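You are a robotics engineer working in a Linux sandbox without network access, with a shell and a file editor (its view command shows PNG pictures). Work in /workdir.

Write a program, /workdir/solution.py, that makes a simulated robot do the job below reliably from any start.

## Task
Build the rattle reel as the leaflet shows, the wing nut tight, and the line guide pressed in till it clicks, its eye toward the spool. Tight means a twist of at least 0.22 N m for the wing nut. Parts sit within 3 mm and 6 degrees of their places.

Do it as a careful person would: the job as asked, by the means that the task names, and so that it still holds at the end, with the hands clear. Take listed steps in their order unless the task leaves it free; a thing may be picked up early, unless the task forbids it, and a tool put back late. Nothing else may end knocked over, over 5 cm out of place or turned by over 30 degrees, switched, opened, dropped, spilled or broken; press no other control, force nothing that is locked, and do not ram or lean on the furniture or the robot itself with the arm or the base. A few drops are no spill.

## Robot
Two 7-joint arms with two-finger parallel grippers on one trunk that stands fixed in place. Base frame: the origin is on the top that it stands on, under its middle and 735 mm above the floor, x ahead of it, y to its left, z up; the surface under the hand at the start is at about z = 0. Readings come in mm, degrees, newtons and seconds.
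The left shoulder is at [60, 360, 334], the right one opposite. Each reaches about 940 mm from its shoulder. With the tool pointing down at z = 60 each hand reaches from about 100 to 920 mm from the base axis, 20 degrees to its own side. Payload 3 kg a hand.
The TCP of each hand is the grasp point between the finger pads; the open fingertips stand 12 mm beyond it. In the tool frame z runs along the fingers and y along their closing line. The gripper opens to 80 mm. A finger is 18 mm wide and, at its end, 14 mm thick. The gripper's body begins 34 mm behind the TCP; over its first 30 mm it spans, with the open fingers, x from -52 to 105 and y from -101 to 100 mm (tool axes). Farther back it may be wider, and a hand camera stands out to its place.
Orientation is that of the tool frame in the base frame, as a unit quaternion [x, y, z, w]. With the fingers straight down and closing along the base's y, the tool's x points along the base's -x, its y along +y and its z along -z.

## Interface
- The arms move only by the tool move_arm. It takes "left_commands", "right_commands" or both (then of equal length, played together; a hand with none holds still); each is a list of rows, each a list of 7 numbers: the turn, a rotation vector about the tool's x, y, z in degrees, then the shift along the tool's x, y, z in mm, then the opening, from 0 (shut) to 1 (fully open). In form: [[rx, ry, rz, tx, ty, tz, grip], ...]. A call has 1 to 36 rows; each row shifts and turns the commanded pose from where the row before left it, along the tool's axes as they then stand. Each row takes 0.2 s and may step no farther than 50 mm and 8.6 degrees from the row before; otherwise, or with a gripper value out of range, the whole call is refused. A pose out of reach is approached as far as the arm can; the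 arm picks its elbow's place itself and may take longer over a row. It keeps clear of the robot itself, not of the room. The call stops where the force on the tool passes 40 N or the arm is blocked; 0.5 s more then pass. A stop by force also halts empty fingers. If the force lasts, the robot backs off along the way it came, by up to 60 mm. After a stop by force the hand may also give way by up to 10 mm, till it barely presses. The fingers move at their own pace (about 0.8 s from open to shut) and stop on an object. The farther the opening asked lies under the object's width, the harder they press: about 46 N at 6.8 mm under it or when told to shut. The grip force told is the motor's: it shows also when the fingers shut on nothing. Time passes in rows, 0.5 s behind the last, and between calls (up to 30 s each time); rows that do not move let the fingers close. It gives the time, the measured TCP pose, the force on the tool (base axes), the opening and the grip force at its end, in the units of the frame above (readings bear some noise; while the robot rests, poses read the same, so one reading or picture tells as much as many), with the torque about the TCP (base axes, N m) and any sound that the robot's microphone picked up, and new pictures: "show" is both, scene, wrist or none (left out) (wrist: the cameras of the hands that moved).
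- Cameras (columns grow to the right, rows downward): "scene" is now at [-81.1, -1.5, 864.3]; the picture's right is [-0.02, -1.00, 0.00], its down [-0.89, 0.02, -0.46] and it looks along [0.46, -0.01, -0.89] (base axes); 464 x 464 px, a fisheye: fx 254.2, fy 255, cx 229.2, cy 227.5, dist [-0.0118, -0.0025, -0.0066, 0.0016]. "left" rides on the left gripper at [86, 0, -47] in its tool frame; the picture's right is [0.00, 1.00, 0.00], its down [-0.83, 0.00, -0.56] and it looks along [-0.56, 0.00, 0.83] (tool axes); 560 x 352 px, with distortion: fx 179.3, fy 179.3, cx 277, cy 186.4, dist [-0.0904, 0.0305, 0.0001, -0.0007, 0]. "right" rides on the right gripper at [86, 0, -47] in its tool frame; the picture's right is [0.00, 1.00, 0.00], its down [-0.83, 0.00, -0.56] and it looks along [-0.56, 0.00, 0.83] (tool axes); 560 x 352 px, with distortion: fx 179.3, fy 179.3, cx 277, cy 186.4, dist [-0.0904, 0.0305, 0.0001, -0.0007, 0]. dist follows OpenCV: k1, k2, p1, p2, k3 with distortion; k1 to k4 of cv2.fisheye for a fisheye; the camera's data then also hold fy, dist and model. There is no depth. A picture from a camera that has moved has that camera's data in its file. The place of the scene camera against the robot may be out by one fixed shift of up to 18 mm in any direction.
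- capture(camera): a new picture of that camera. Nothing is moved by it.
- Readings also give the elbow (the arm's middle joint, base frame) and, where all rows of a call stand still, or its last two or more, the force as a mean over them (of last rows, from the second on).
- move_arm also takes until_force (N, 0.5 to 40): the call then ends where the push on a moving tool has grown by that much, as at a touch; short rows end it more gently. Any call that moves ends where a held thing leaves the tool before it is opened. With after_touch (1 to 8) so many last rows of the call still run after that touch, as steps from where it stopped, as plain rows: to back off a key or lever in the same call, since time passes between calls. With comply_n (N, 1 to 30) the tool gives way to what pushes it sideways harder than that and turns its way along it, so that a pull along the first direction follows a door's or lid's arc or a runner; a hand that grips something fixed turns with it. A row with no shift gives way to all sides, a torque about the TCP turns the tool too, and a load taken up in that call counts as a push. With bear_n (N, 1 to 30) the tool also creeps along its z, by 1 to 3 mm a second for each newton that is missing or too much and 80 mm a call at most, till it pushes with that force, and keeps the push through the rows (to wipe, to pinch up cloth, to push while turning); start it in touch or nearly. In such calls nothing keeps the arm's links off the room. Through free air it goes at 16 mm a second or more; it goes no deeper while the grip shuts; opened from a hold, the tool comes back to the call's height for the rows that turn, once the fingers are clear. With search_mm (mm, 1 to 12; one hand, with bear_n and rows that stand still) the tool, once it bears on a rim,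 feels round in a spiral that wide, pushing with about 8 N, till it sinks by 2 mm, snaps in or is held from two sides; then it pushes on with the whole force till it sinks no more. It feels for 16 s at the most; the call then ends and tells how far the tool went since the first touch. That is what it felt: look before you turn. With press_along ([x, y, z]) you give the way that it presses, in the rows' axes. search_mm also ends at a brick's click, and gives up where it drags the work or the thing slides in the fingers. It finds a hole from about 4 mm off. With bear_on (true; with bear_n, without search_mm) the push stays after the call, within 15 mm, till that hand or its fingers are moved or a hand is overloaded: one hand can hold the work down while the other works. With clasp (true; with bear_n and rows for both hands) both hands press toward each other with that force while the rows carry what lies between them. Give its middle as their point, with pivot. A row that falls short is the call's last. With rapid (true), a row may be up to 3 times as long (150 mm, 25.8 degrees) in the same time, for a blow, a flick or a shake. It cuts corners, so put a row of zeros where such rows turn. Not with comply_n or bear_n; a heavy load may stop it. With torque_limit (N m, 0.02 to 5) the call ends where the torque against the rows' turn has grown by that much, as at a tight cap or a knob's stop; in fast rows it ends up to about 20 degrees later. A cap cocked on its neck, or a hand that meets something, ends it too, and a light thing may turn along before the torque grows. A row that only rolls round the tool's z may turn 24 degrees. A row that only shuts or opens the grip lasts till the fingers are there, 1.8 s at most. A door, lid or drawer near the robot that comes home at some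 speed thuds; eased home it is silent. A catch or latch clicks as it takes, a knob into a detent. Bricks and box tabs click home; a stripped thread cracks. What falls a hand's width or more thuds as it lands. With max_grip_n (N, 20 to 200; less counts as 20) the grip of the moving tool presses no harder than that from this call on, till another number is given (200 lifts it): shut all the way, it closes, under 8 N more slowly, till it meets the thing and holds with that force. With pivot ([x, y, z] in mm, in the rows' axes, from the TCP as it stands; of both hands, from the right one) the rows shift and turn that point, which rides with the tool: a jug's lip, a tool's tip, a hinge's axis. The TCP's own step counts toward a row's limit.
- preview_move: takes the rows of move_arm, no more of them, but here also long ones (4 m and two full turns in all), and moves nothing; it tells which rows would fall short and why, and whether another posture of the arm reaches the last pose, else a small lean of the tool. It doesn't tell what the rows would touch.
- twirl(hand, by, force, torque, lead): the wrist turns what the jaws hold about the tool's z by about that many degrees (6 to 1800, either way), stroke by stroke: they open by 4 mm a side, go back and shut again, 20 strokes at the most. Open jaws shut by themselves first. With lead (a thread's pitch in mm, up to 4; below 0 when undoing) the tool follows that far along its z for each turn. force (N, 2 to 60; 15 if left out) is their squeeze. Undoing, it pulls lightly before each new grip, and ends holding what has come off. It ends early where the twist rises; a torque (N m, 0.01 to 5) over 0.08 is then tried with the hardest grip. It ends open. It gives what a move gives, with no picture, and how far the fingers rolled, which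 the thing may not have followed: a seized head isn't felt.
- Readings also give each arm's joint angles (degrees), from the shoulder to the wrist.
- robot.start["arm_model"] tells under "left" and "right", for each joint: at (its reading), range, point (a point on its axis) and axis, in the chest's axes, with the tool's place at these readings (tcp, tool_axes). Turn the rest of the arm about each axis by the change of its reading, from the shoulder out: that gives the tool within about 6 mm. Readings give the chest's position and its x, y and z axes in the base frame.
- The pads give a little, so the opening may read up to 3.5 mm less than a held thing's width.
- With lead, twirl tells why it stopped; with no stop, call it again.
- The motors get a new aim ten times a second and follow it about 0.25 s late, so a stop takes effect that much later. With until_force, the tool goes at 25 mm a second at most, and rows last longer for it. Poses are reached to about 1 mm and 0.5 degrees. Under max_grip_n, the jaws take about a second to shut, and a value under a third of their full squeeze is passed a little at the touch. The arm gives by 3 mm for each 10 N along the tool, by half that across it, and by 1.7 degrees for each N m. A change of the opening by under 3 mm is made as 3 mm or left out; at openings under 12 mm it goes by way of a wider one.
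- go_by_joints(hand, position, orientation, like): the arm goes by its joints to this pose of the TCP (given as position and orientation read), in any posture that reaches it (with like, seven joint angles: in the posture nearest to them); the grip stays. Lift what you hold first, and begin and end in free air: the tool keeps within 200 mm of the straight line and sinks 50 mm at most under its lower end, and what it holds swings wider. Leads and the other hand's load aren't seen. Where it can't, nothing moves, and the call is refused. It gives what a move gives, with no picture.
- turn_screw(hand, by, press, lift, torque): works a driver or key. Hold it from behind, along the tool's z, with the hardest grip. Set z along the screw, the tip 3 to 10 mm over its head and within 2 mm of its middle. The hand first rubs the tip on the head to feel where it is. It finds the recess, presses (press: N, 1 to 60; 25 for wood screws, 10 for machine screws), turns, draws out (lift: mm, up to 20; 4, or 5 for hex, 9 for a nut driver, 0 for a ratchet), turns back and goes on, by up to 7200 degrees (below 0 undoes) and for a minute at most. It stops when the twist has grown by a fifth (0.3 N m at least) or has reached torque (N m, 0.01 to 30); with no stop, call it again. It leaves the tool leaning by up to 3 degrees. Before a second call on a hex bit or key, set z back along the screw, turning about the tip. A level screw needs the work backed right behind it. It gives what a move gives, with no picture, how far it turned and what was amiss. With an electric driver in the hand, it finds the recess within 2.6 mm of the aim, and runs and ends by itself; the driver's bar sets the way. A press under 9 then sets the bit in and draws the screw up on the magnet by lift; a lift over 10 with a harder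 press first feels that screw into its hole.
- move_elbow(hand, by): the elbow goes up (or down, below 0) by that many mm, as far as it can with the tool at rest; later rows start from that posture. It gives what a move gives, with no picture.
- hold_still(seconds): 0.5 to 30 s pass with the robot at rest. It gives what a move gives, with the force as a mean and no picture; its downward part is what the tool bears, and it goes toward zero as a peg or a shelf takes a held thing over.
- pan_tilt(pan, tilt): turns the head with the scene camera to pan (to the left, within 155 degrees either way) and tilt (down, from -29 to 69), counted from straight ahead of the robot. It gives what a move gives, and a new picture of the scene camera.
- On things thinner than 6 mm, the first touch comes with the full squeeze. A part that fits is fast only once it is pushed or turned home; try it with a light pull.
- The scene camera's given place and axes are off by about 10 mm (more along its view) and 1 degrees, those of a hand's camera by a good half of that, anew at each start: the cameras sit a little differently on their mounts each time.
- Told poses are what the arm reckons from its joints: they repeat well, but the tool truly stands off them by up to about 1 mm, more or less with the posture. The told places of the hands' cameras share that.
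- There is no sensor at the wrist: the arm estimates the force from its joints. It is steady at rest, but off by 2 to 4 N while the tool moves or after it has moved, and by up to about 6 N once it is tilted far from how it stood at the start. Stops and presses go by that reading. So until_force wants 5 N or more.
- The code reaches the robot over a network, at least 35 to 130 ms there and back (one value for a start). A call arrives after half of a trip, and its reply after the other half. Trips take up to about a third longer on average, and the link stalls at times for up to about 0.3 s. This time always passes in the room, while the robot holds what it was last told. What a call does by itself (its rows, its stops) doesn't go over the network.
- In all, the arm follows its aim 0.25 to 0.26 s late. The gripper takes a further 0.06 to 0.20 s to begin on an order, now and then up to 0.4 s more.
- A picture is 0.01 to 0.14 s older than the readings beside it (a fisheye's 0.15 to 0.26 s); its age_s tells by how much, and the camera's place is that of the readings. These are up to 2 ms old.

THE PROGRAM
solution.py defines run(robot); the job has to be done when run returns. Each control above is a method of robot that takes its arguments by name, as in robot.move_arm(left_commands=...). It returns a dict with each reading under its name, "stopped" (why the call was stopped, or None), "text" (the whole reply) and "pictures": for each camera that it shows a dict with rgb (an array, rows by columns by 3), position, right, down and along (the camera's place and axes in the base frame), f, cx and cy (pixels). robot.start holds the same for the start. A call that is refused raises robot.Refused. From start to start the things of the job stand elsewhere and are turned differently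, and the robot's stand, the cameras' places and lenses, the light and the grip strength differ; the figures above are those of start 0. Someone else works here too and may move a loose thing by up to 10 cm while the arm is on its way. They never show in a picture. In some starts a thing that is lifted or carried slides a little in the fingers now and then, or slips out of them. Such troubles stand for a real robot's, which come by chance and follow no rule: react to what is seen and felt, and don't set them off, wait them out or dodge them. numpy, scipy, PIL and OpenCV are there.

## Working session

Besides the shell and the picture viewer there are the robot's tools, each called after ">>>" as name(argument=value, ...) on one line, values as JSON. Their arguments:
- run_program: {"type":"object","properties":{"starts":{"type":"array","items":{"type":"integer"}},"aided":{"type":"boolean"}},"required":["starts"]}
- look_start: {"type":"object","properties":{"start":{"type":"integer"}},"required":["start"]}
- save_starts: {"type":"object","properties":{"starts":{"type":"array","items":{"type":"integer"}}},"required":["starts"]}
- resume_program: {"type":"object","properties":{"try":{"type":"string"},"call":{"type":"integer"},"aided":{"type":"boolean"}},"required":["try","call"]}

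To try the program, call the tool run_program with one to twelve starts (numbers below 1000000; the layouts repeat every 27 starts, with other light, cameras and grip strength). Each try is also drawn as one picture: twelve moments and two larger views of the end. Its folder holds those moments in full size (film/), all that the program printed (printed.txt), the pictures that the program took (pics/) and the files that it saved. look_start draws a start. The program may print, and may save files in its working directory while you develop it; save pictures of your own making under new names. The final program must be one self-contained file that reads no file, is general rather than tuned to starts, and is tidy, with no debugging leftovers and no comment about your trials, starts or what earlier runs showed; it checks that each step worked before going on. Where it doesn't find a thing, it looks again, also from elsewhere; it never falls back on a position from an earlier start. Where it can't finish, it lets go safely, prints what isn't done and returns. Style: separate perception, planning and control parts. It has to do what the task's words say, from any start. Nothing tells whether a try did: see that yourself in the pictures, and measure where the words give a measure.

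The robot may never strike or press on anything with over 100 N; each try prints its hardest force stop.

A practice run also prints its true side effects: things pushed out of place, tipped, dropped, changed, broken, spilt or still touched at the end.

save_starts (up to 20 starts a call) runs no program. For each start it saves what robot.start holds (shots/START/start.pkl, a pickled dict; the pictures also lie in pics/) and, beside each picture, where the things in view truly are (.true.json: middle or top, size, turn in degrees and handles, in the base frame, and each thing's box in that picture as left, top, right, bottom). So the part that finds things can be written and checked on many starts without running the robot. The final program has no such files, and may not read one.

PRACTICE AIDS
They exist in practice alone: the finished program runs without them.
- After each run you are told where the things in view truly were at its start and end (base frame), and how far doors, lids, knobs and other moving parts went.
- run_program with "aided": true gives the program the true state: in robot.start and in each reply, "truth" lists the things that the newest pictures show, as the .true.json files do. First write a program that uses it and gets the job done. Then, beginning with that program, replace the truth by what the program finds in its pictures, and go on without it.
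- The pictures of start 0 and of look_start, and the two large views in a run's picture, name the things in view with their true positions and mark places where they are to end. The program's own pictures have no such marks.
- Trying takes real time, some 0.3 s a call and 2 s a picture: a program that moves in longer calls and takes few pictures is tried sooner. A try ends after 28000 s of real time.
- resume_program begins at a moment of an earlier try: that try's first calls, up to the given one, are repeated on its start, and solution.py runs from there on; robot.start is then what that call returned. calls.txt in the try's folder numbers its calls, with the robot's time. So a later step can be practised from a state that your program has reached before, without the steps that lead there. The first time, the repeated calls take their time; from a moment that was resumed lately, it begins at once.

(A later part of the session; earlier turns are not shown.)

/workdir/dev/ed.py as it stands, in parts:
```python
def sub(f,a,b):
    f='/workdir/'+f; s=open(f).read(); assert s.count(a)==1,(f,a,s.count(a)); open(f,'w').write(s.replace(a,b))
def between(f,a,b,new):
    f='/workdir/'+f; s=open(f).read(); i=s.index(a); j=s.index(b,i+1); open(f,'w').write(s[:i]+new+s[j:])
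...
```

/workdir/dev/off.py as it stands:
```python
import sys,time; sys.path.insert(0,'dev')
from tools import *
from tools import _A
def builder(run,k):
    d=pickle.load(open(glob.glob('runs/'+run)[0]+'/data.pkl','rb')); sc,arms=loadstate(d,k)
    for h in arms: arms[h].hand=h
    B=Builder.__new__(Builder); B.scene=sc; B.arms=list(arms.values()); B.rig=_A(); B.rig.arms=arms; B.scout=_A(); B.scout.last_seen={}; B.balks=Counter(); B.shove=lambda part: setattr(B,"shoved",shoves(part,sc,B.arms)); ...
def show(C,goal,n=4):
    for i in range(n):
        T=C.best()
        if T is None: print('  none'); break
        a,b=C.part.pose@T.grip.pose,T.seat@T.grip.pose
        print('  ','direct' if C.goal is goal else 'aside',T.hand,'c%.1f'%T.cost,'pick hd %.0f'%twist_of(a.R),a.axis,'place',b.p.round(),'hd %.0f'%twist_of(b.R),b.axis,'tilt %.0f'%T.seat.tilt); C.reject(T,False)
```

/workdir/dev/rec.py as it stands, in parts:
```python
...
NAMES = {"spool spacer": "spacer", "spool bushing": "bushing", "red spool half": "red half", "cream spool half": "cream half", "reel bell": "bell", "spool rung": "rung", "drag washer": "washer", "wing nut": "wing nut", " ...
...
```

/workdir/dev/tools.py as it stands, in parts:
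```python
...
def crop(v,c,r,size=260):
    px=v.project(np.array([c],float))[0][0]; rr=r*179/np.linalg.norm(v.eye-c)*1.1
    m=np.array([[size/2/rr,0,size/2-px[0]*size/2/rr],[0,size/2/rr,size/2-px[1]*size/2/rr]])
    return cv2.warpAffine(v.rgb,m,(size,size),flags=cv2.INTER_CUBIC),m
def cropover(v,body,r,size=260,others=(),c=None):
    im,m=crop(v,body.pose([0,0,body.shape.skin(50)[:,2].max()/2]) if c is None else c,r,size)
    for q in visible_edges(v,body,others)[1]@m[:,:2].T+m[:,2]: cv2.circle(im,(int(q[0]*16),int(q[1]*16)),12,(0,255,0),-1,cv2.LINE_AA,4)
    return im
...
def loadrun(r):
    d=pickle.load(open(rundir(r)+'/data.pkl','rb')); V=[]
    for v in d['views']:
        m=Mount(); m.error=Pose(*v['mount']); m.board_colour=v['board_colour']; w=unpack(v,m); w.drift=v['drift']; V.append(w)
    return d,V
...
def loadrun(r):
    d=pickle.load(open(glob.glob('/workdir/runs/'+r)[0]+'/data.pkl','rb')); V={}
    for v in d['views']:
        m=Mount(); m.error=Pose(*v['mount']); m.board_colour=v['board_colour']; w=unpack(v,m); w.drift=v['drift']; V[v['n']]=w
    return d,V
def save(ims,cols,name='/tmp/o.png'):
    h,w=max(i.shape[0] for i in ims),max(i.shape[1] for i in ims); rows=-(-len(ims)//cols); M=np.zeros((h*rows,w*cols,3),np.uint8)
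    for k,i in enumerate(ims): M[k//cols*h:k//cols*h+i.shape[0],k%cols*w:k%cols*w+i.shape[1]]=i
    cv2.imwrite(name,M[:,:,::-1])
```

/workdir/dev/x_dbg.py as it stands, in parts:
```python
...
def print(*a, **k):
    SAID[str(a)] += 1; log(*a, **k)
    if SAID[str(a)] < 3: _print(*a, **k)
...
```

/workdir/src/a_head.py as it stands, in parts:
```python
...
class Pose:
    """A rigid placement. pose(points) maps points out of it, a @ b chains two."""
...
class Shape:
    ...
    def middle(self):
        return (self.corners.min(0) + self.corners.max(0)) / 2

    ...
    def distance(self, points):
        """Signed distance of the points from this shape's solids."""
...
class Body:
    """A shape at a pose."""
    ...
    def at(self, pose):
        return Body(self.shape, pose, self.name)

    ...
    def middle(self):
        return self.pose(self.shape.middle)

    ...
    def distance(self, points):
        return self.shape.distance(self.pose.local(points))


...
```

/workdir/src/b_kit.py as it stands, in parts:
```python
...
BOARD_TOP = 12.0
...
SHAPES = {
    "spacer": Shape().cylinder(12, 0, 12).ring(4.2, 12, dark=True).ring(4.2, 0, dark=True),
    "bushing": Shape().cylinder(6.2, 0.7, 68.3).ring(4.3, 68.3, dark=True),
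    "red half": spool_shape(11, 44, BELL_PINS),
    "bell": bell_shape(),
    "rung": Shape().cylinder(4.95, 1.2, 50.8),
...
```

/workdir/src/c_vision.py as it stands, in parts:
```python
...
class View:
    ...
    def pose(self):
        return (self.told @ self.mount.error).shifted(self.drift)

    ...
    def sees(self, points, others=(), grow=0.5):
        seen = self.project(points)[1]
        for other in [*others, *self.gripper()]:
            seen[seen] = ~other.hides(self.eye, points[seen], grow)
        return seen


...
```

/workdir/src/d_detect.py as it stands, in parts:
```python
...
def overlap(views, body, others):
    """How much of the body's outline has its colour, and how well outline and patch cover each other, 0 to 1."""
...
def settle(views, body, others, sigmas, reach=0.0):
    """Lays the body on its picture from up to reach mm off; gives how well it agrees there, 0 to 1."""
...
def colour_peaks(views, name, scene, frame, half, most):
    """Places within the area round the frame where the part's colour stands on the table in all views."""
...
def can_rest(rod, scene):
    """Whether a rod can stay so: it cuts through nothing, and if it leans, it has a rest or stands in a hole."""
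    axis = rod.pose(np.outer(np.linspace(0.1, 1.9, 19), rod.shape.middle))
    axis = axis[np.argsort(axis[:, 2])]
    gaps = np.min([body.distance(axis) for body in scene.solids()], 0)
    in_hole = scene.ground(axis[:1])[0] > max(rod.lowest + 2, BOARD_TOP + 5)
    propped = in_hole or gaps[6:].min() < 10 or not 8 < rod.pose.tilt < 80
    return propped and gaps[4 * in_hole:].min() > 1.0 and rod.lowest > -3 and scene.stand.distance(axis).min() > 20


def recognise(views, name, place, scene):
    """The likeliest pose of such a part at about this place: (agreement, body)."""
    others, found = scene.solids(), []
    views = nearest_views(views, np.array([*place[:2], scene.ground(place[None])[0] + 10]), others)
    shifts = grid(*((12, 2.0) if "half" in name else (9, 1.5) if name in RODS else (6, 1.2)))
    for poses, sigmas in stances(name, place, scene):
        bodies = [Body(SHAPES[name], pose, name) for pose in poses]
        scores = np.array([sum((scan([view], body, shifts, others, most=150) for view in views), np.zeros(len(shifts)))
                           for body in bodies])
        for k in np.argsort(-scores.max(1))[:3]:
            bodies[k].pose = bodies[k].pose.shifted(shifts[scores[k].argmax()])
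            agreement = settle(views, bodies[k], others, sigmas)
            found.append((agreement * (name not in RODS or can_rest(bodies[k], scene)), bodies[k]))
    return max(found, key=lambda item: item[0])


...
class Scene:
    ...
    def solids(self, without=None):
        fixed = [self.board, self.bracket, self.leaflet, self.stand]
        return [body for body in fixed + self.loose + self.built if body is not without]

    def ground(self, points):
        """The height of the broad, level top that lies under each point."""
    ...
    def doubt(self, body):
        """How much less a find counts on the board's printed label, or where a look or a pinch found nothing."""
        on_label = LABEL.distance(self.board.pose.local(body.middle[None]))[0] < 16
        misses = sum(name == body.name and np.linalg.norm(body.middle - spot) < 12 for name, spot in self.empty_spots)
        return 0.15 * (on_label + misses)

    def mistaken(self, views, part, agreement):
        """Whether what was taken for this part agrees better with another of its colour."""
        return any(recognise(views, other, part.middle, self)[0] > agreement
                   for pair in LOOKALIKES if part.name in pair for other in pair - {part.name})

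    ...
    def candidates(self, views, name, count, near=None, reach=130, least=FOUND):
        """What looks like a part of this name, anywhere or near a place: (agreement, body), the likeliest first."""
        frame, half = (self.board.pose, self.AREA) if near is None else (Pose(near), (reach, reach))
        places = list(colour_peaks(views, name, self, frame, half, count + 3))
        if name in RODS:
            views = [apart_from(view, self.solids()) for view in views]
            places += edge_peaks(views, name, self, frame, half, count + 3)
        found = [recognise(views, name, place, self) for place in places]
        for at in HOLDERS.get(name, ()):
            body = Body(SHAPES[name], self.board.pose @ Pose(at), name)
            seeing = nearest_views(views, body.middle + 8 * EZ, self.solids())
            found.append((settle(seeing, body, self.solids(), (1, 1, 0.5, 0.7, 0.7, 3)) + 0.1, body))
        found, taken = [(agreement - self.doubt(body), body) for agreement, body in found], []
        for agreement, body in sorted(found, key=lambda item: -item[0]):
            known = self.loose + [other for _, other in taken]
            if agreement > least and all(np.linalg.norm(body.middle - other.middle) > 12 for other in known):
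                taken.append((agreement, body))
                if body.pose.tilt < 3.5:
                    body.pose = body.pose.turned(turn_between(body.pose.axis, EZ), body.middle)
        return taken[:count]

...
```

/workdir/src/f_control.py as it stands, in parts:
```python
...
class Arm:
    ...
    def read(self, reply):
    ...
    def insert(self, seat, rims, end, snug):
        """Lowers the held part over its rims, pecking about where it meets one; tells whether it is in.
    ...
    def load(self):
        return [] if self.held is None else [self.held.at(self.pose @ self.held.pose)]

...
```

```bash
cd /workdir; grep -v "^  ODD" runs/078_start390/log.txt | cut -c1-210 | sed -n '/^14 place_part/,$p' | head -40; echo ....; grep -v "^  ODD" runs/078_start378/log.txt | cut -c1-260 | sed -n '/^15 place_part guide/,$p' | head -30;  grep -v "^  ODD" runs/078_start378/log.txt | cut -c1-200 | sed -n '1,22p'
```

```text
14 place_part wing nut call 408 t 651 short 0
 take r c3.6 lean 19 hd 50>180 fall 0 agr 0.66 moved [ 0.3 -1.7 -0. ] w 16.8/18
 DROP wing nut 19 [ 304. -215.  154.] [(array([ 329., -242.,  106.]), 124)]
 seen False 0.16 n178 [-0.1  0.8  0.6] true None
 seen False 0.18 n184 [ 1.2 -0.2 -0.1] true None
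 seen False 0.19 n200 [-0.2  0.2 -0.2] true None
 seen False 0.18 n206 [ 0.2 -1.  -0.2] true None
 search wing nut 4 []
Trying again: the wing nut didn't stay in its place.
14 place_part wing nut call 445 t 708 short 0
 search wing nut 3 []
 search wing nut 7 [(np.float64(0.33), array([ 324., -237.,  108.]), 0)]
 search wing nut 3 [(np.float64(0.41), array([ 329., -242.,  106.]), 124)]
 search wing nut 1 []
 take ASIDE tilt 124>26 r c12.7 lean 54 hd 132>-0 fall 0 agr 0.37 moved [ 1.  -2.  -0.1] w 40.0/41
  STOP 533 [ 289.5 -167.7  157.2] stopped in row 14 (right hand): the held thing left the tool; the commanded pose is now th
Trying again: the wing nut slipped out of the fingers.
14 place_part wing nut call 535 t 895 short 4
 search wing nut 3 []
 search wing nut 7 [(np.float64(0.41), array([ 281., -177.,  109.]), 0), (np.float64(0.32), array([432., -31.,   9.]), 87)]
 search wing nut 3 []
 search wing nut 2 []
 search wing nut 3 []
 search wing nut 3 []
 search wing nut 3 []
 search wing nut 0 []
 search wing nut 3 []
 search wing nut 0 []
 search wing nut 1 []
 search wing nut 2 []
 search wing nut 0 []
 search wing nut 3 []
 search wing nut 3 []
 search wing nut 3 [(np.float64(0.4), array([452., 194.,   9.]), 85)]
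 search wing nut 0 []
 search wing nut 3 []
 search wing nut 3 []
 search wing nut 3 []
Trying again: no wing nut lies where a hand can take it.
14 place_part wing nut call 984 t 1491 short 140
....
15 place_part guide call 1047 t 1524 short 149
 take r c1.1 lean -42 hd 105>105 fall 0 agr 0.64 moved [-0.1  0.   0. ] w 12.0/13
 DROP guide 1 [ 383. -343.  131.] [(array([ 380., -410.,   18.]), 90)]
Trying again: the guide slipped out of the fingers.
15 place_part guide call 1069 t 1558 short 149
 search guide 3 [(np.float64(0.66), array([ 380., -410.,   18.]), 90)]
 take r c5.2 lean 36 hd 40>135 fall 0 agr 0.56 moved [-0.6  0.6 -0. ] w 11.4/13
 held 0.17 end 3.0 d [-0.5 -0.2 -0.8] [-30.3   0.9  22.5] off [-1.6  1.3 -0.6] 
  touch holding [-0.3  0.1  8.2] F [-2.2  1.7 -2. ]
  touch holding [-0.  -0.2  7.3] F [-1.7  1.2 -1.3]
  touch holding [ 0.4 -0.   8.2] F [-0.6  2.1 -0.9]
  touch holding [ 0.  -0.4  8. ] F [-0.2  0.8  2.7]
  touch holding [-0.1  0.2  7.6] F [ 0.6  1.2 -1.2]
 HARD 1107 right [ 237.4 -155.5   65. ] [-0.7  1.2 -0.6] stopped in row 2 (right hand): the arm was blocked (arm near the robot's body); 
  STOP 1107 [ 237.4 -155.5   65. ] stopped in row 2 (right hand): the arm was blocked (arm near the robot's body); the comman
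  touch holding [0.3 0.4 8.1] F [1.5 0.2 0.9]
 HARD 1109 right [ 237.5 -156.8   64. ] [1.6 0.1 0.9] stopped in row 1 (right hand): the arm was blocked (arm near the robot's body); 
  STOP 1109 [ 237.5 -156.8   64. ] stopped in row 1 (right hand): the arm was blocked (arm near the robot's body); the comman
  press 22 [ 235.6 -155.2   55.3] False
  press 30 [ 235.5 -155.7   44.8] True
  REACH 1114 time: 1624.7 | left_position: [421.5, 262.9, 429.5] | left_orientation: [0.13, 0.992, 0.002, -0.007] | left_wrist_force: [0.8, 1.2, 1.1] | left_wrist_torque: [-0.29, 0.31, -0.03] | left_width: 49.5 | left_grasp_f
 HARD 1114 right [ 236.5 -155.5   77.4] [ 0.9  0.8 -2. ] stopped in row 6 (right hand): the arm was blocked (arm near the robot's body); 
  STOP 1114 [ 236.5 -155.5   77.4] stopped in row 6 (right hand): the arm was blocked (arm near the robot's body); the comman
 seen False 0.34 n98 [ 0.1 -1.1  0.1] true (array([ 1.7, -0.8, -1.3]), 133.0, 0)
  UNWIND right False
  UNWIND right False
  UNWIND right False
  UNWIND right False
  UNWIND right False
  UNWIND right False
drops {'washer': 1, 'guide': 1}
 search red half 7 [(np.float64(0.81), array([ 175., -250.,   32.]), 11), (np.float64(0.45), array([236.,  25.,  36.]), 0)]
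 search cream half 7 [(np.float64(0.78), array([236.,  26.,  24.]), 0)]
 search bell 7 [(np.float64(0.68), array([ 469., -465.,    9.]), 0), (np.float64(0.65), array([ 634., -275.,    9.]), 0), (np.float64(0.5), array([ 478., -336.,   21.]), 0)]
 search spacer 7 [(np.float64(0.48), array([  91., -107.,   18.]), 0), (np.float64(0.45), array([ 118., -139.,   24.]), 92)]
 search spacer 3 []
 search spacer 3 []
 search wing nut 7 [(np.float64(0.67), array([ 497., -427.,   12.]), 11), (np.float64(0.32), array([666., -92.,   9.]), 80)]
0 place_part spacer call 61 t 111 short 0
 search spacer 7 [(np.float64(0.43), array([ 60., -84.,  24.]), 91), (np.float64(0.39), array([676., -81.,  12.]), 90)]
 search spacer 2 []
 search spacer 0 []
 search spacer 3 []
 search spacer 3 []
 search spacer 3 []
 search spacer 0 []
 search spacer 3 []
 search spacer 0 []
 search spacer 1 []
 search spacer 2 []
 search spacer 0 []
 search spacer 3 []
```

```bash
cd /workdir; grep -v "^  ODD" runs/078_start378/log.txt | cut -c1-200 | grep -n "spacer" | grep -v "\[\]" | head -20; cat > dev/t.py <<'EOF'
from off import *
d,V=loadrun('078_start378'); B=builder('078_start378',0); sc=B.scene
ks=sorted(V); print(ks[:16])
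c=np.array([93,-107,18.]); part=Body(SHAPES['spacer'],Pose([93,-107,12.]),'spacer')
ims=[]
for k in ks[:13]:
    v=V[k]
    if v.sees(c[None],sc.solids())[0]:
        ims.append(crop(v,c,45,250)[0]); print(k,v.meta['hand'],np.linalg.norm(v.eye-c).round(),round(settle([v],part.at(part.pose),sc.solids(),(3,3,.5,.7,.7,6)),2),np.round(overlap([v],part,sc.solids()),2))
save(ims,5)
for g in (ks[7:10],):
    vs=[V[k] for k in g]
    print([(round(a,2),b.middle,round(b.pose.tilt)) for a,b in sc.candidates(vs,'spacer',2,near=c,reach=32,least=0.0)])
    a,b=recognise(vs,'wing nut',c,sc); print('nut',a,b.middle,b.pose.tilt)
EOF
python3 -c "import sys,os;sys.path.insert(0,'dev');exec(open('dev/t.py').read())"
```

```text
5: search spacer 7 [(np.float64(0.48), array([  91., -107.,   18.]), 0), (np.float64(0.45), array([ 118., -139.,   24.]), 92)]
9:0 place_part spacer call 61 t 111 short 0
10: search spacer 7 [(np.float64(0.43), array([ 60., -84.,  24.]), 91), (np.float64(0.39), array([676., -81.,  12.]), 90)]
28:Trying again: no spacer lies where a hand can take it.
29:0 place_part spacer call 484 t 567 short 149
30: search spacer 7 [(np.float64(0.53), array([  91., -107.,   18.]), 0), (np.float64(0.43), array([ 62., -84.,  24.]), 90)]
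[9, 13, 17, 25, 29, 33, 37, 41, 45, 49, 53, 57, 61, 69, 73, 77]
25 left 316.0 0.63 [0.88 0.45]
29 left 299.0 0.64 [0.82 0.44]
33 left 322.0 0.73 [0.87 0.54]
37 left 281.0 0.63 [0.88 0.48]
41 left 156.0 0.69 [0.93 0.51]
45 left 155.0 0.63 [0.76 0.42]
49 left 153.0 0.66 [0.86 0.47]
53 left 174.0 0.64 [0.85 0.47]
57 left 128.0 0.66 [0.81 0.46]
61 left 168.0 0.65 [0.87 0.47]
[(np.float64(0.51), array([  91.46, -106.82,   18.79]), 0), (np.float64(0.28), array([ 66.6 , -86.93,  23.55]), 87)]
nut 0.3815905749466863 [  88.24 -107.58   20.25] 88.64454078171507
```

View /tmp/o.png

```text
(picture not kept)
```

```bash
cd /workdir; cat src/c_vision.py
```

```text
# ======================================================================================
# Perception: cameras and edge fitting
# ======================================================================================

class Mount:
    """How a camera truly sits on its mount, against its told place (in the camera's axes)."""

    def __init__(self):
        self.error = Pose()
        self.board_colour = np.zeros(3)


class View:
    """One picture with the place that it was taken from."""

    def __init__(self, picture, mount, tool=None, opening=80.0):
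        self.rgb = np.ascontiguousarray(picture["rgb"][:, :, :3])
        self.image = cv2.GaussianBlur(self.rgb.astype(np.float32), (0, 0), 0.6)
        self.focal = np.array([picture["f"], picture.get("fy", picture["f"])], float)
        self.centre = np.array([picture["cx"], picture["cy"]], float)
        self.dist = np.r_[picture.get("dist", []), np.zeros(5)][:5]
        self.fisheye = picture.get("model") == "fisheye"
        axes = np.array([picture["right"], picture["down"], picture["along"]], float).T
        self.told = Pose(picture["position"], Rotation.from_matrix(axes).as_matrix())
        self.mount, self.tool, self.opening = mount, None, opening
        if tool is not None:
            self.tool = Pose(tool.p, self.told.R @ CAMERA_IN_TOOL.R.T)
            self.told = self.tool @ CAMERA_IN_TOOL
        self.drift = np.zeros(3)
        self.fields = {}

    @property
    def pose(self):
        return (self.told @ self.mount.error).shifted(self.drift)

    @property
    def eye(self):
        return self.pose.p

    def gripper(self):
        return [] if self.tool is None else [Body(gripper_shape(self.opening), self.tool.shifted(self.drift))]

    def project(self, points):
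        """Pixels of the points, and which of them fall inside the picture."""
        q = self.pose.local(points)
        k = self.dist
        if self.fisheye:
            side = np.maximum(np.hypot(q[:, 0], q[:, 1]), 1e-9)
            a = np.arctan2(side, q[:, 2])
            scale = a * (1 + k[0] * a ** 2 + k[1] * a ** 4 + k[2] * a ** 6 + k[3] * a ** 8) / side
            flat, ahead = q[:, :2] * scale[:, None], a < 1.05
        else:
            x, y = (q[:, :2] / np.maximum(q[:, 2:], 1e-3)).T
            r2 = x * x + y * y
            scale = 1 + k[0] * r2 + k[1] * r2 ** 2 + k[4] * r2 ** 3
            flat = np.c_[x * scale + 2 * k[2] * x * y + k[3] * (r2 + 2 * x * x),
                         y * scale + k[2] * (r2 + 2 * y * y) + 2 * k[3] * x * y]
            ahead = (q[:, 2] > 5) & (r2 < 3.5)
        pixels = np.clip(flat * self.focal + self.centre, -1e4, 1e4)
        size = np.array(self.rgb.shape[1::-1])
        return pixels, ahead & (pixels > 4).all(1) & (pixels < size - 5).all(1)

    def rays(self, pixels):
        K = np.array([[self.focal[0], 0, self.centre[0]], [0, self.focal[1], self.centre[1]], [0, 0, 1]])
        pixels = np.array(pixels, float).reshape(-1, 1, 2)
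        if self.fisheye:
            flat = cv2.fisheye.undistortPoints(pixels, K, self.dist[:4])
        else:
            flat = cv2.undistortPointsIter(pixels, K, self.dist, None, None, (3, 40, 1e-8))
        return unit(np.c_[flat[:, 0], np.ones(len(flat))]) @ self.pose.R.T

    def colours(self, pixels, image=None):
        """The picture's colours at an array of pixels of any shape."""
        image = self.image if image is None else image
        flat = np.asarray(pixels, np.float32).reshape(-1, 2)
        padded = np.resize(flat, (-(-len(flat) // 1000) * 1000, 2)).reshape(-1, 1000, 2)
        if not len(flat):
            return np.zeros((*np.shape(pixels)[:-1], image[0, 0].size))
        values = cv2.remap(image, padded, None, cv2.INTER_CUBIC, borderMode=cv2.BORDER_REPLICATE)
        return values.reshape(len(padded) * 1000, -1)[:len(flat)].reshape(*np.shape(pixels)[:-1], -1)

    def tones(self):
        red, green, blue = np.log(self.image + 6).transpose(2, 0, 1)
        return np.dstack([red - green, blue - green, green])

    def likeness(self, name):
        """Per pixel, 0 to 1: how much more it has this thing's colour than the board's or the table's."""
        def fitness(kind):
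            total = 0.0
            for usual, shading, width in COLOURS[kind]:
                spread = np.diag([0.04 * width, 0.045 * width, 0.16]) ** 2 + np.outer(shading, shading)
                gap = self.tones - self.mount.board_colour - usual
                total += np.exp(-0.5 * (gap @ np.linalg.inv(spread) * gap).sum(2))
            return total

        if name not in self.fields:
            own = fitness(name)
            if name == "bell":
                own += fitness("bell by the red half") * cv2.dilate(self.likeness("red half"), np.ones((25, 25)))
            share = (own / (own + fitness("board") + fitness("table") + 0.003)).astype(np.float32)
            self.fields[name] = cv2.medianBlur(share, 5)
        return self.fields[name]

    def sees(self, points, others=(), grow=0.5):
        seen = self.project(points)[1]
        for other in [*others, *self.gripper()]:
            seen[seen] = ~other.hides(self.eye, points[seen], grow)
        return seen


def visible_edges(view, body, others=(), on_gripper=False):
    """Points of the body's edges in view, with their pixels, normals in the picture and darkness."""
    points, tangents, dark = body.shape.edges(body.pose.local(view.eye))
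    points, tangents = body.pose(points), tangents @ body.pose.R.T
    lifted = points + 1.2 * unit(view.eye - points)
    seen = ~body.hides(view.eye, lifted, -0.3)
    seen &= view.project(points)[1] if on_gripper else view.sees(lifted, [b for b in others if b is not body], 0.8)
    points, tangents, dark = points[seen], tangents[seen], dark[seen]
    pixels = view.project(points)[0]
    along = unit(view.project(points + 0.1 * tangents)[0] - pixels)
    return points, pixels, np.c_[-along[:, 1], along[:, 0]], dark


def edge_strength(view, pixels, normals, dark, reach):
    """Contrast across each edge point at offsets along its normal: (offsets, strengths)."""
    offsets = np.arange(-reach - 1.0, reach + 1.01, 0.5)
    along = np.c_[normals[:, 1], -normals[:, 0]]
    across = pixels[:, None] + offsets[:, None] * normals[:, None]
    profile = sum(view.colours(across + side * along[:, None]) for side in (-0.8, 0.0, 0.8)) / 3
    slope = profile[:, 2:] - profile[:, :-2]
    strength = np.linalg.norm(slope, axis=2)
    return offsets[1:-1], np.where(dark[:, None] * slope.sum(2) < 0, 0.0, strength)


def match_edges(view, pixels, normals, dark, reach):
    """For each edge point: how far off along its normal the picture's edge lies, and a weight."""
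    offsets, strength = edge_strength(view, pixels, normals, dark, reach)
    before, here, after = strength[:, :-2], strength[:, 1:-1], strength[:, 2:]
    nearness = np.exp(-0.5 * (offsets[1:-1] / (0.6 * reach)) ** 2)
    merit = np.where((here > before) & (here >= after), np.sqrt(here) * nearness, 0.0)
    rows, best = np.arange(len(pixels)), merit.argmax(1)
    a, b, c = before[rows, best], here[rows, best], after[rows, best]
    offset = offsets[1:-1][best] + 0.25 * (a - c) / np.minimum(a - 2 * b + c, -1e-6)
    found = merit[rows, best] > 0
    return np.where(found, offset, 0.0), found * np.clip((b - 3.0) / 12.0, 0, 1)


def fit(views, free, others=(), reaches=(4, 3, 2, 1.5, 1.5), mount=None, drift=0.0, focus=None):
    """Moves bodies till their edges lie on those of the pictures; gives the share that matched.

    free lists (body, sigmas) or (body, sigmas, frame): how far the body may shift along (mm) and
    turn about (degrees) the frame's axes. With mount, those are the same for the cameras' mounts,
    which the fingers then help to fix; drift is how far each view may stand off its told place.
    Edges near the focus count most.
    """
    mounts = list({id(v.mount): v.mount for v in views}.values()) if mount is not None else []
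    to_radians = np.array([1, 1, 1, *[np.pi / 180] * 3])
    sigmas = np.concatenate([np.array(f[1]) * to_radians for f in free] +
                            [np.array(mount) * to_radians for _ in mounts] + [np.full(3 * len(views), drift)])
    frames = [f[2] if len(f) > 2 else Pose(f[0].pose.p) for f in free]
    bodies = [f[0] for f in free]
    first_view = 6 * (len(free) + len(mounts))
    total = np.zeros(len(sigmas))
    share = 0.0
    for reach in reaches:
        rows, misses, weights = [], [], []
        for v, view in enumerate(views):
            items = list(enumerate(bodies))
            if mounts and view.tool is not None:
                items.append((None, Body(finger_marks(view.opening), view.tool.shifted(view.drift))))
            for b, body in items:
                points, pixels, normals, dark = visible_edges(view, body, [*bodies, *others], b is None)
                if not len(points):
                    continue
                miss, weight = match_edges(view, pixels, normals, dark, reach)
                if focus is not None:
                    weight = weight / (1 + (np.linalg.norm(points - focus, axis=1) / 70) ** 2)
                g = np.stack([((view.project(points + 0.05 * e)[0] - pixels) * normals).sum(1) / 0.05
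                              for e in np.eye(3)], 1)
                J = np.zeros((len(points), len(sigmas)))
                if b is not None:
                    J[:, 6 * b:6 * b + 6] = np.c_[g @ frames[b].R, np.cross(points - frames[b].p, g) @ frames[b].R]
                    J[:, first_view + 3 * v:first_view + 3 * v + 3] = -g
                if mounts:
                    m, cam = 6 * (len(free) + mounts.index(view.mount)), view.pose
                    J[:, m:m + 6] = -np.c_[g @ cam.R, np.cross(points - cam.p, g) @ cam.R]
                rows.append(J * sigmas)
                misses.append(miss)
                weights.append(weight)
        if not rows:
            return 0.0
        J, miss, weight = np.vstack(rows), np.concatenate(misses), np.concatenate(weights)
        step = np.zeros(len(sigmas))
        for scale in (0.7 * reach, 0.5 * reach, 0.35 * reach, 0.3 * reach):
            w = weight / (1 + ((miss - J @ step) / scale) ** 2) ** 2 / 0.7 ** 2
            step = np.linalg.solve(J.T @ (J * w[:, None]) + np.eye(len(step)), J.T @ (w * miss) - total)
        share = float(np.mean(weight * (np.abs(miss - J @ step) < 0.7)))
        total += step
        step = step * sigmas
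        for b, body in enumerate(bodies):
            shift, spin = frames[b].R @ step[6 * b:6 * b + 3], frames[b].R @ step[6 * b + 3:6 * b + 6]
            body.pose = body.pose.turned(Rotation.from_rotvec(spin).as_matrix(), frames[b].p).shifted(shift)
            frames[b] = frames[b].shifted(shift)
        for k, m in enumerate(mounts):
            d = step[6 * (len(free) + k):][:6]
            m.error = m.error @ Pose(d[:3], Rotation.from_rotvec(d[3:]).as_matrix())
        for v, view in enumerate(views):
            view.drift = view.drift + step[first_view + 3 * v:][:3]
    return share


def edge_field(view, blur):
    """Per pixel, the doubled direction of the edge there; its length nears 1 on a clear edge."""
    if blur not in view.fields:
        gx = cv2.Sobel(view.image, cv2.CV_32F, 1, 0, scale=0.25)
        gy = cv2.Sobel(view.image, cv2.CV_32F, 0, 1, scale=0.25)
        xx, yy, xy = (gx * gx).sum(2), (gy * gy).sum(2), (gx * gy).sum(2)
        field = np.dstack([xx - yy, 2 * xy]) / (xx + yy + 12.0 ** 2)[:, :, None]
        view.fields[blur] = cv2.GaussianBlur(field, (0, 0), blur)
    return view.fields[blur]


def apart_from(view, bodies):
    """A copy of the view in which a scan doesn't find the edges that these bodies explain."""
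    known = np.zeros(view.rgb.shape[:2], np.uint8)
    for body in bodies:
        points = body.pose(np.vstack([body.shape.creases, body.shape.edges(body.pose.local(view.eye))[0]]))
        pixels = view.project(points[view.sees(points + 1.2 * unit(view.eye - points), bodies, -0.3)])[0]
        known[tuple(np.rint(pixels).astype(int).T[::-1])] = 1
    rest = copy.copy(view)
    rest.fields = {**view.fields, 1.0: edge_field(view, 1.0) * (1 - cv2.dilate(known, np.ones((5, 5))))[:, :, None]}
    return rest


def scan(views, body, shifts, others=(), blur=1.0, most=250, on_gripper=False):
    """How well the body's edges agree with the pictures (-1 to 1) at each of the shifts."""
    score, count = np.zeros(len(shifts)), 0
    for view in views:
        points, _, normals, _ = visible_edges(view, body, others, on_gripper)
        keep = slice(None, None, len(points) // most + 1)
        points, (nx, ny) = points[keep], normals[keep].T
        if len(points):
            pixels = view.project((points + shifts[:, None]).reshape(-1, 3))[0]
            size = np.array(view.rgb.shape[1::-1])
            col, row = np.clip(np.rint(pixels), 0, size - 1).astype(int).T
            field = edge_field(view, blur)[row, col].reshape(len(shifts), -1, 2)
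            score += field[:, :, 0] @ (nx * nx - ny * ny) + field[:, :, 1] @ (2 * nx * ny)
            count += len(points)
    return score / max(count, 20)


def grid(reach, step, axes=(EX, EY)):
    ticks = np.arange(-round(reach / step), round(reach / step) + 1) * step
    return np.array(list(itertools.product(ticks, repeat=len(axes)))) @ np.array(axes)
```

```bash
cd /workdir; cat > dev/t.py <<'EOF'
from off import *
ims=[]
for run,st,name,c,sl in (('078_start378',0,'spacer',(91,-107,18.),None),('078_start382','c84','bushing',(390,-177,19.),slice(3,6)),('078_start390','c535','wing nut',(281,-177,109.),slice(10,13))):
    d,V=loadrun(run); B=builder(run,st); sc=B.scene; c=np.array(c)
    ks=[41,45,49] if sl is None else sorted(k for k in V if k>int(st[1:]))[sl]
    vs=[V[k] for k in ks]; print(run,ks,[(t['centre'],t['tilt'],t['yaw']) for t in vs[-1].meta['truth'] if NAMES.get(t['name'])==name], [(b.name,b.middle.round()) for b in sc.loose if np.linalg.norm(b.middle-c)<60])
    print(' peaks',colour_peaks(vs,name,sc,Pose(c),(32,32),4).round().tolist())
    print(' cand',[(round(a,2),b.middle,round(b.pose.tilt)) for a,b in sc.candidates(vs,name,2,near=c,reach=32,least=0.0)])
    a,b=recognise(vs,name,c,sc); print(' at near',round(a,2),b.middle,round(b.pose.tilt))
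    ims+=[crop(v,c,50,260)[0] for v in vs]+[cropover(vs[0],b,50,260,sc.solids(),c)]
save(ims,4)
EOF
python3 -c "import sys,os;sys.path.insert(0,'dev');exec(open('dev/t.py').read())"
```

```text
078_start378 [41, 45, 49] [([93.0, -107.0, 18.0], 0, 54.0)] []
 peaks [[95.0, -115.0, 18.0], [59.0, -88.0, 18.0], [110.0, -139.0, 18.0]]
 cand [(np.float64(0.51), array([  91.45, -106.82,   18.79]), 0), (np.float64(0.27), array([ 62.55, -82.87,  23.89]), 92)]
 at near 0.66 [  91.46 -106.82   18.79] 0
078_start382 [100, 104, 108] [([393.0, -179.0, 18.0], 90, 164.0)] [('washer', array([ 419., -152.,   21.])), ('bell', array([ 395., -189.,   21.]))]
 peaks [[394.0, -173.0, 18.0], [385.0, -200.0, 18.0]]
 cand [(np.float64(0.44), array([ 395.51, -173.93,   33.14]), 52), (np.float64(0.27), array([ 386.32, -203.54,   45.91]), 0)]
 at near 0.17 [ 393.8  -178.62   42.69] 20
078_start390 [591, 595, 599] [([281.0, -177.0, 108.0], 3, -180.0)] []
 peaks [[291.0, -182.0, 107.0]]
 cand [(np.float64(0.37), array([ 284.15, -177.1 ,  114.41]), 21)]
 at near 0.48 [ 280.97 -177.53  108.63] 1
```

View /tmp/o.png

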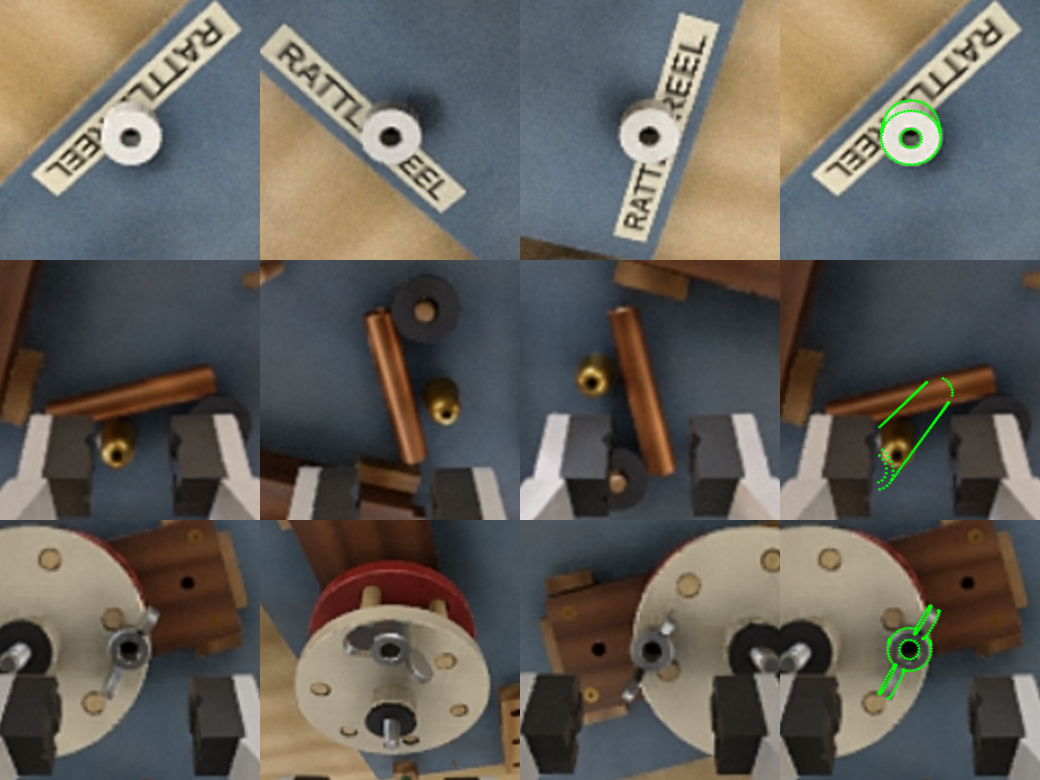

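```bash
cd /workdir; cat > /tmp/e.py <<'EOF'
import sys; sys.path.insert(0,'dev')
from ed import *
sub(D,'''        places = list(colour_peaks(views, name, self, frame, half, count + 3))
''','''        places = [*colour_peaks(views, name, self, frame, half, count + 3), *[near] * (near is not None)]
''')
sub(D,'''        return any(recognise(views, other, part.middle, self)[0] > agreement
''','''        return any(recognise(views, other, part.middle, self)[0] - self.doubt(part) > agreement
''')
between(D,'''    """Whether a rod can stay so:''','''def recognise(''','''    """Whether a rod can stay so: it cuts through nothing fixed, and if it leans, it has a rest or stands in a hole."""
    axis = rod.pose(np.outer(np.linspace(0.1, 1.9, 19), rod.shape.middle))
    axis = axis[np.argsort(axis[:, 2])]
    gaps = {body: body.distance(axis) for body in scene.solids()}
    in_hole = scene.ground(axis[:1])[0] > max(rod.lowest + 2, BOARD_TOP + 5)
    propped = in_hole or min(gap[6:].min() for gap in gaps.values()) < 10 or not 8 < rod.pose.tilt < 80
    cuts = any(gap[4 * in_hole:].min() < 1.0 for body, gap in gaps.items() if body not in scene.loose)
    return propped and not cuts and rod.lowest > -3 and gaps[scene.stand].min() > 20


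''')
EOF
cat dev/ed.py; python3 /tmp/e.py; grep -n "def can_rest" -A14 src/d_detect.py; python3 -c "import sys,os;sys.path.insert(0,'dev');exec(open('dev/t.py').read())"
```

```text
def sub(f,a,b):
    f='/workdir/'+f; s=open(f).read(); assert s.count(a)==1,(f,a,s.count(a)); open(f,'w').write(s.replace(a,b))
def between(f,a,b,new):
    f='/workdir/'+f; s=open(f).read(); i=s.index(a); j=s.index(b,i+1); open(f,'w').write(s[:i]+new+s[j:])
K,C,D,P,F,G=['src/%s.py'%n for n in ('b_kit','c_vision','d_detect','e_plan','f_control','g_job')]
199:def can_rest(rod, scene):
200-    """Whether a rod can stay so: it cuts through nothing fixed, and if it leans, it has a rest or stands in a hole."""
201-    axis = rod.pose(np.outer(np.linspace(0.1, 1.9, 19), rod.shape.middle))
202-    axis = axis[np.argsort(axis[:, 2])]
203-    gaps = {body: body.distance(axis) for body in scene.solids()}
204-    in_hole = scene.ground(axis[:1])[0] > max(rod.lowest + 2, BOARD_TOP + 5)
205-    propped = in_hole or min(gap[6:].min() for gap in gaps.values()) < 10 or not 8 < rod.pose.tilt < 80
206-    cuts = any(gap[4 * in_hole:].min() < 1.0 for body, gap in gaps.items() if body not in scene.loose)
207-    return propped and not cuts and rod.lowest > -3 and gaps[scene.stand].min() > 20
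208-
209-
210-def recognise(views, name, place, scene):
211-    """The likeliest pose of such a part at about this place: (agreement, body)."""
212-    others, found = scene.solids(), []
213-    views = nearest_views(views, np.array([*place[:2], scene.ground(place[None])[0] + 10]), others)
078_start378 [41, 45, 49] [([93.0, -107.0, 18.0], 0, 54.0)] []
 peaks [[95.0, -115.0, 18.0], [59.0, -88.0, 18.0], [110.0, -139.0, 18.0]]
 cand [(np.float64(0.51), array([  91.46, -106.82,   18.79]), 0), (np.float64(0.27), array([ 62.55, -82.87,  23.89]), 92)]
 at near 0.66 [  91.46 -106.82   18.79] 0
078_start382 [100, 104, 108] [([393.0, -179.0, 18.0], 90, 164.0)] [('washer', array([ 419., -152.,   21.])), ('bell', array([ 395., -189.,   21.]))]
 peaks [[394.0, -173.0, 18.0], [385.0, -200.0, 18.0]]
 cand [(np.float64(0.71), array([ 394.11, -178.18,   14.24]), 89), (np.float64(0.44), array([ 395.51, -173.93,   33.14]), 52)]
 at near 0.84 [ 394.71 -178.27   17.44] 88
078_start390 [591, 595, 599] [([281.0, -177.0, 108.0], 3, -180.0)] []
 peaks [[291.0, -182.0, 107.0]]
 cand [(np.float64(0.48), array([ 280.97, -177.53,  108.63]), 0)]
 at near 0.48 [ 280.97 -177.53  108.63] 1
```

```bash
cd /workdir; python3 - <<'EOF'
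import pickle,numpy as np,collections
d=pickle.load(open('runs/078_start378/data.pkl','rb'))
P=d['previews']
print(len(P))
seen=collections.Counter()
for h,p,q,j,rows,text in P[-420:-395]:
    print(h,p,j,len(rows),np.round(rows[0][3:6]),text[:200].replace('\n',' '))
for h,p,q,j,rows,text in P[-395:]:
    import re
    seen[re.sub(r'[-\d.]+','#',text)[:260]]+=1
for k,v in seen.most_common(6): print(v,k)
EOF
tail -22 runs/078_start378/log.txt | cut -c1-200
```

```text
803
right [522.3, -528.4, 345.3] [-19.2, -10.1, -0.7, 128.0, -0.4, 62.0, 0.2] 13 [0. 0. 0.] every row is in reach
right [430.0, -406.1, 113.0] [-12.3, 2.0, 16.8, 157.4, -78.6, 43.5, -29.8] 12 [-40.   0.  43.] every row is in reach
right [430.0, -406.1, 113.0] [-12.3, 2.0, 16.9, 157.4, -78.6, 43.6, -29.8] 1 [-40.   1.  42.] every row is in reach
right [428.9, -405.8, 80.0] [-11.8, 9.2, 15.9, 155.2, -84.3, 44.5, -23.6] 10 [ 28.   0. -30.] every row is in reach
right [383.0, -343.0, 132.2] [-4.1, -7.1, 23.3, 163.9, -62.2, 46.6, -32.4] 1 [ 27.   0. -29.] every row is in reach
right [383.0, -342.9, 132.1] [-4.1, -7.1, 23.3, 163.9, -62.2, 46.5, -32.4] 6 [0. 0. 0.] every row is in reach
right [382.6, -343.1, 131.8] [-4.6, -6.9, 20.3, 161.8, -46.5, 45.4, -35.4] 11 [0. 0. 0.] every row is in reach
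right [383.3, -343.1, 131.6] [-9.3, 4.4, 11.5, 145.6, 0.5, 64.9, 2.2] 15 [0. 0. 0.] every row is in reach
right [383.0, -342.9, 131.5] [-12.6, -7.3, 3.8, 162.9, 54.0, 45.1, 34.9] 14 [0. 0. 0.] every row is in reach
right [378.7, -412.9, 83.0] [-9.3, 0.5, -5.1, 165.2, 104.6, 30.6, -156.4] 12 [31.  0. 43.] every row is in reach
right [378.8, -412.8, 83.4] [-9.3, 0.5, -5.1, 165.3, 104.5, 30.5, -156.2] 1 [32.  1. 43.] every row is in reach
right [378.6, -411.9, 56.2] [-14.0, 7.3, -0.6, 162.7, 112.9, 31.3, -164.7] 12 [-31.  -0. -42.] every row is in reach
right [240.3, -152.4, 76.1] [-38.2, -23.4, 117.5, 161.5, -34.9, 44.4, -26.3] 1 [-14.   5.  14.] every row is in reach
right [238.0, -156.8, 77.6] [-80.2, -2.7, 152.7, 171.8, -95.6, 50.7, -7.2] 1 [ 73.   0. -56.] right hand would fall short: row 1 (row 1: the arm would meet the robot's body; short by 87.0 mm and 0.0 degrees; another posture of the arm reaches the last pose)
right [238.0, -156.8, 77.6] [-80.2, -2.7, 152.7, 171.8, -95.6, 50.7, -7.2] 3 [ 95.   0. -73.] right hand would fall short: row 1, 2, 3 (row 1: joint 3, 4 at its end (1 is at the shoulder); short by 101.0 mm and 0.0 degrees; another posture of the arm reaches the last pose)
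right [238.0, -156.8, 77.6] [-80.2, -2.7, 152.7, 171.8, -95.6, 50.7, -7.2] 3 [ 95.   0. -73.] right hand would fall short: row 1, 2, 3 (row 1: joint 3, 4 at its end (1 is at the shoulder); short by 101.0 mm and 0.0 degrees; another posture of the arm reaches the last pose)
right [238.0, -156.8, 77.6] [-80.2, -2.7, 152.7, 171.8, -95.6, 50.7, -7.2] 3 [ 95.   0. -73.] right hand would fall short: row 1, 2, 3 (row 1: joint 3, 4 at its end (1 is at the shoulder); short by 101.0 mm and 0.0 degrees; another posture of the arm reaches the last pose)
right [238.0, -156.8, 77.6] [-80.2, -2.7, 152.7, 171.8, -95.6, 50.7, -7.2] 3 [ 95.   0. -73.] right hand would fall short: row 1, 2, 3 (row 1: joint 3, 4 at its end (1 is at the shoulder); short by 101.0 mm and 0.0 degrees; another posture of the arm reaches the last pose)
right [238.0, -156.8, 77.6] [-80.2, -2.7, 152.7, 171.8, -95.6, 50.7, -7.2] 3 [ 95.   0. -73.] right hand would fall short: row 1, 2, 3 (row 1: joint 3, 4 at its end (1 is at the shoulder); short by 101.0 mm and 0.0 degrees; no clear posture reaches the last pose from here; it does with the too
right [238.0, -156.8, 77.6] [-80.2, -2.7, 152.7, 171.8, -95.6, 50.7, -7.2] 3 [ 95.   0. -73.] right hand would fall short: row 1, 2, 3 (row 1: joint 3, 4 at its end (1 is at the shoulder); short by 101.0 mm and 0.0 degrees; no clear posture reaches the last pose from here; it does with the too
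right [238.0, -156.8, 77.6] [-80.2, -2.7, 152.7, 171.8, -95.6, 50.7, -7.2] 3 [ 95.   0. -73.] right hand would fall short: row 1, 2, 3 (row 1: joint 3, 4 at its end (1 is at the shoulder); short by 101.0 mm and 0.0 degrees; no clear posture reaches the last pose from here; it does with the too
right [238.0, -156.8, 77.6] [-80.2, -2.7, 152.7, 171.8, -95.6, 50.7, -7.2] 3 [ 95.   0. -73.] right hand would fall short: row 1, 2, 3 (row 1: joint 3, 4 at its end (1 is at the shoulder); short by 101.0 mm and 0.0 degrees; another posture of the arm reaches the last pose)
right [238.0, -156.8, 77.6] [-80.2, -2.7, 152.7, 171.8, -95.6, 50.7, -7.2] 3 [ 48.   0. -36.] right hand would fall short: row 1, 2, 3 (row 1: joint 3, 4 at its end (1 is at the shoulder); short by 41.0 mm and 0.0 degrees; another posture of the arm reaches the last pose)
right [238.0, -156.8, 77.6] [-80.2, -2.7, 152.7, 171.8, -95.6, 50.7, -7.2] 3 [ 48.   0. -36.] right hand would fall short: row 1, 3 (row 1: joint 3, 4 at its end (1 is at the shoulder); short by 41.0 mm and 0.0 degrees; another posture of the arm reaches the last pose)
right [238.0, -156.8, 77.6] [-80.2, -2.7, 152.7, 171.8, -95.6, 50.7, -7.2] 3 [ 48.   0. -36.] right hand would fall short: row 1 (row 1: joint 3, 4 at its end (1 is at the shoulder); short by 41.0 mm and 0.0 degrees; another posture of the arm reaches the last pose)
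114 right hand would fall short: row #, #, # (row #: joint #, # at its end (# is at the shoulder); short by # mm and # degrees; another posture of the arm reaches the last pose)
101 right hand would fall short: row #, #, # (row #: joint #, # at its end (# is at the shoulder); short by # mm and # degrees; no clear posture reaches the last pose from here; it does with the tool turned by [#, #, #] degrees about the base axes)
79 right hand would fall short: row #, # (row #: joint #, # at its end (# is at the shoulder); short by # mm and # degrees; another posture of the arm reaches the last pose)
63 right hand would fall short: row # (row #: joint #, # at its end (# is at the shoulder); short by # mm and # degrees; another posture of the arm reaches the last pose)
32 right hand would fall short: row #, #, # (row #: joint #, # at its end (# is at the shoulder); short by # mm and # degrees; no clear posture reaches the last pose from here)
6 right hand would fall short: row # (row #: the arm would meet the robot's body; short by # mm and # degrees; another posture of the arm reaches the last pose)
       ~~~~~~~~~~~~~~~^^^^^^^^^^^
  File "solution.py", line 2028, in travel
    self.park(other)
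    ~~~~~~~~~^^^^^^^
  File "solution.py", line 2076, in park
    raise Stuck(f"the {arm.hand} arm can't get out of the way")
<run_path>.Stuck: the right arm can't get out of the way

time: 1625.5
left_position: [421.5, 262.9, 429.4]
left_orientation: [0.13, 0.992, 0.002, -0.007]
left_wrist_force: [0.8, 1.2, 1.1]
left_mean force: [0.78, 1.24, 1.1]
left_wrist_torque: [-0.3, 0.32, -0.02]
left_width: 49.5
left_grasp_force: 0.1
left_joint angles: [15.0, -33.1, 0.1, 136.1, -0.1, 77.8, 0.2]
left_elbow: [-40.0, 387.0, 644.1]
right_position: [238.0, -156.8, 77.6]
right_orientation: [0.894, -0.056, 0.443, 0.028]
right_wrist_force: [0.9, 0.7, -2.1]
right_mean force: [0.93, 0.73, -2.09]
```

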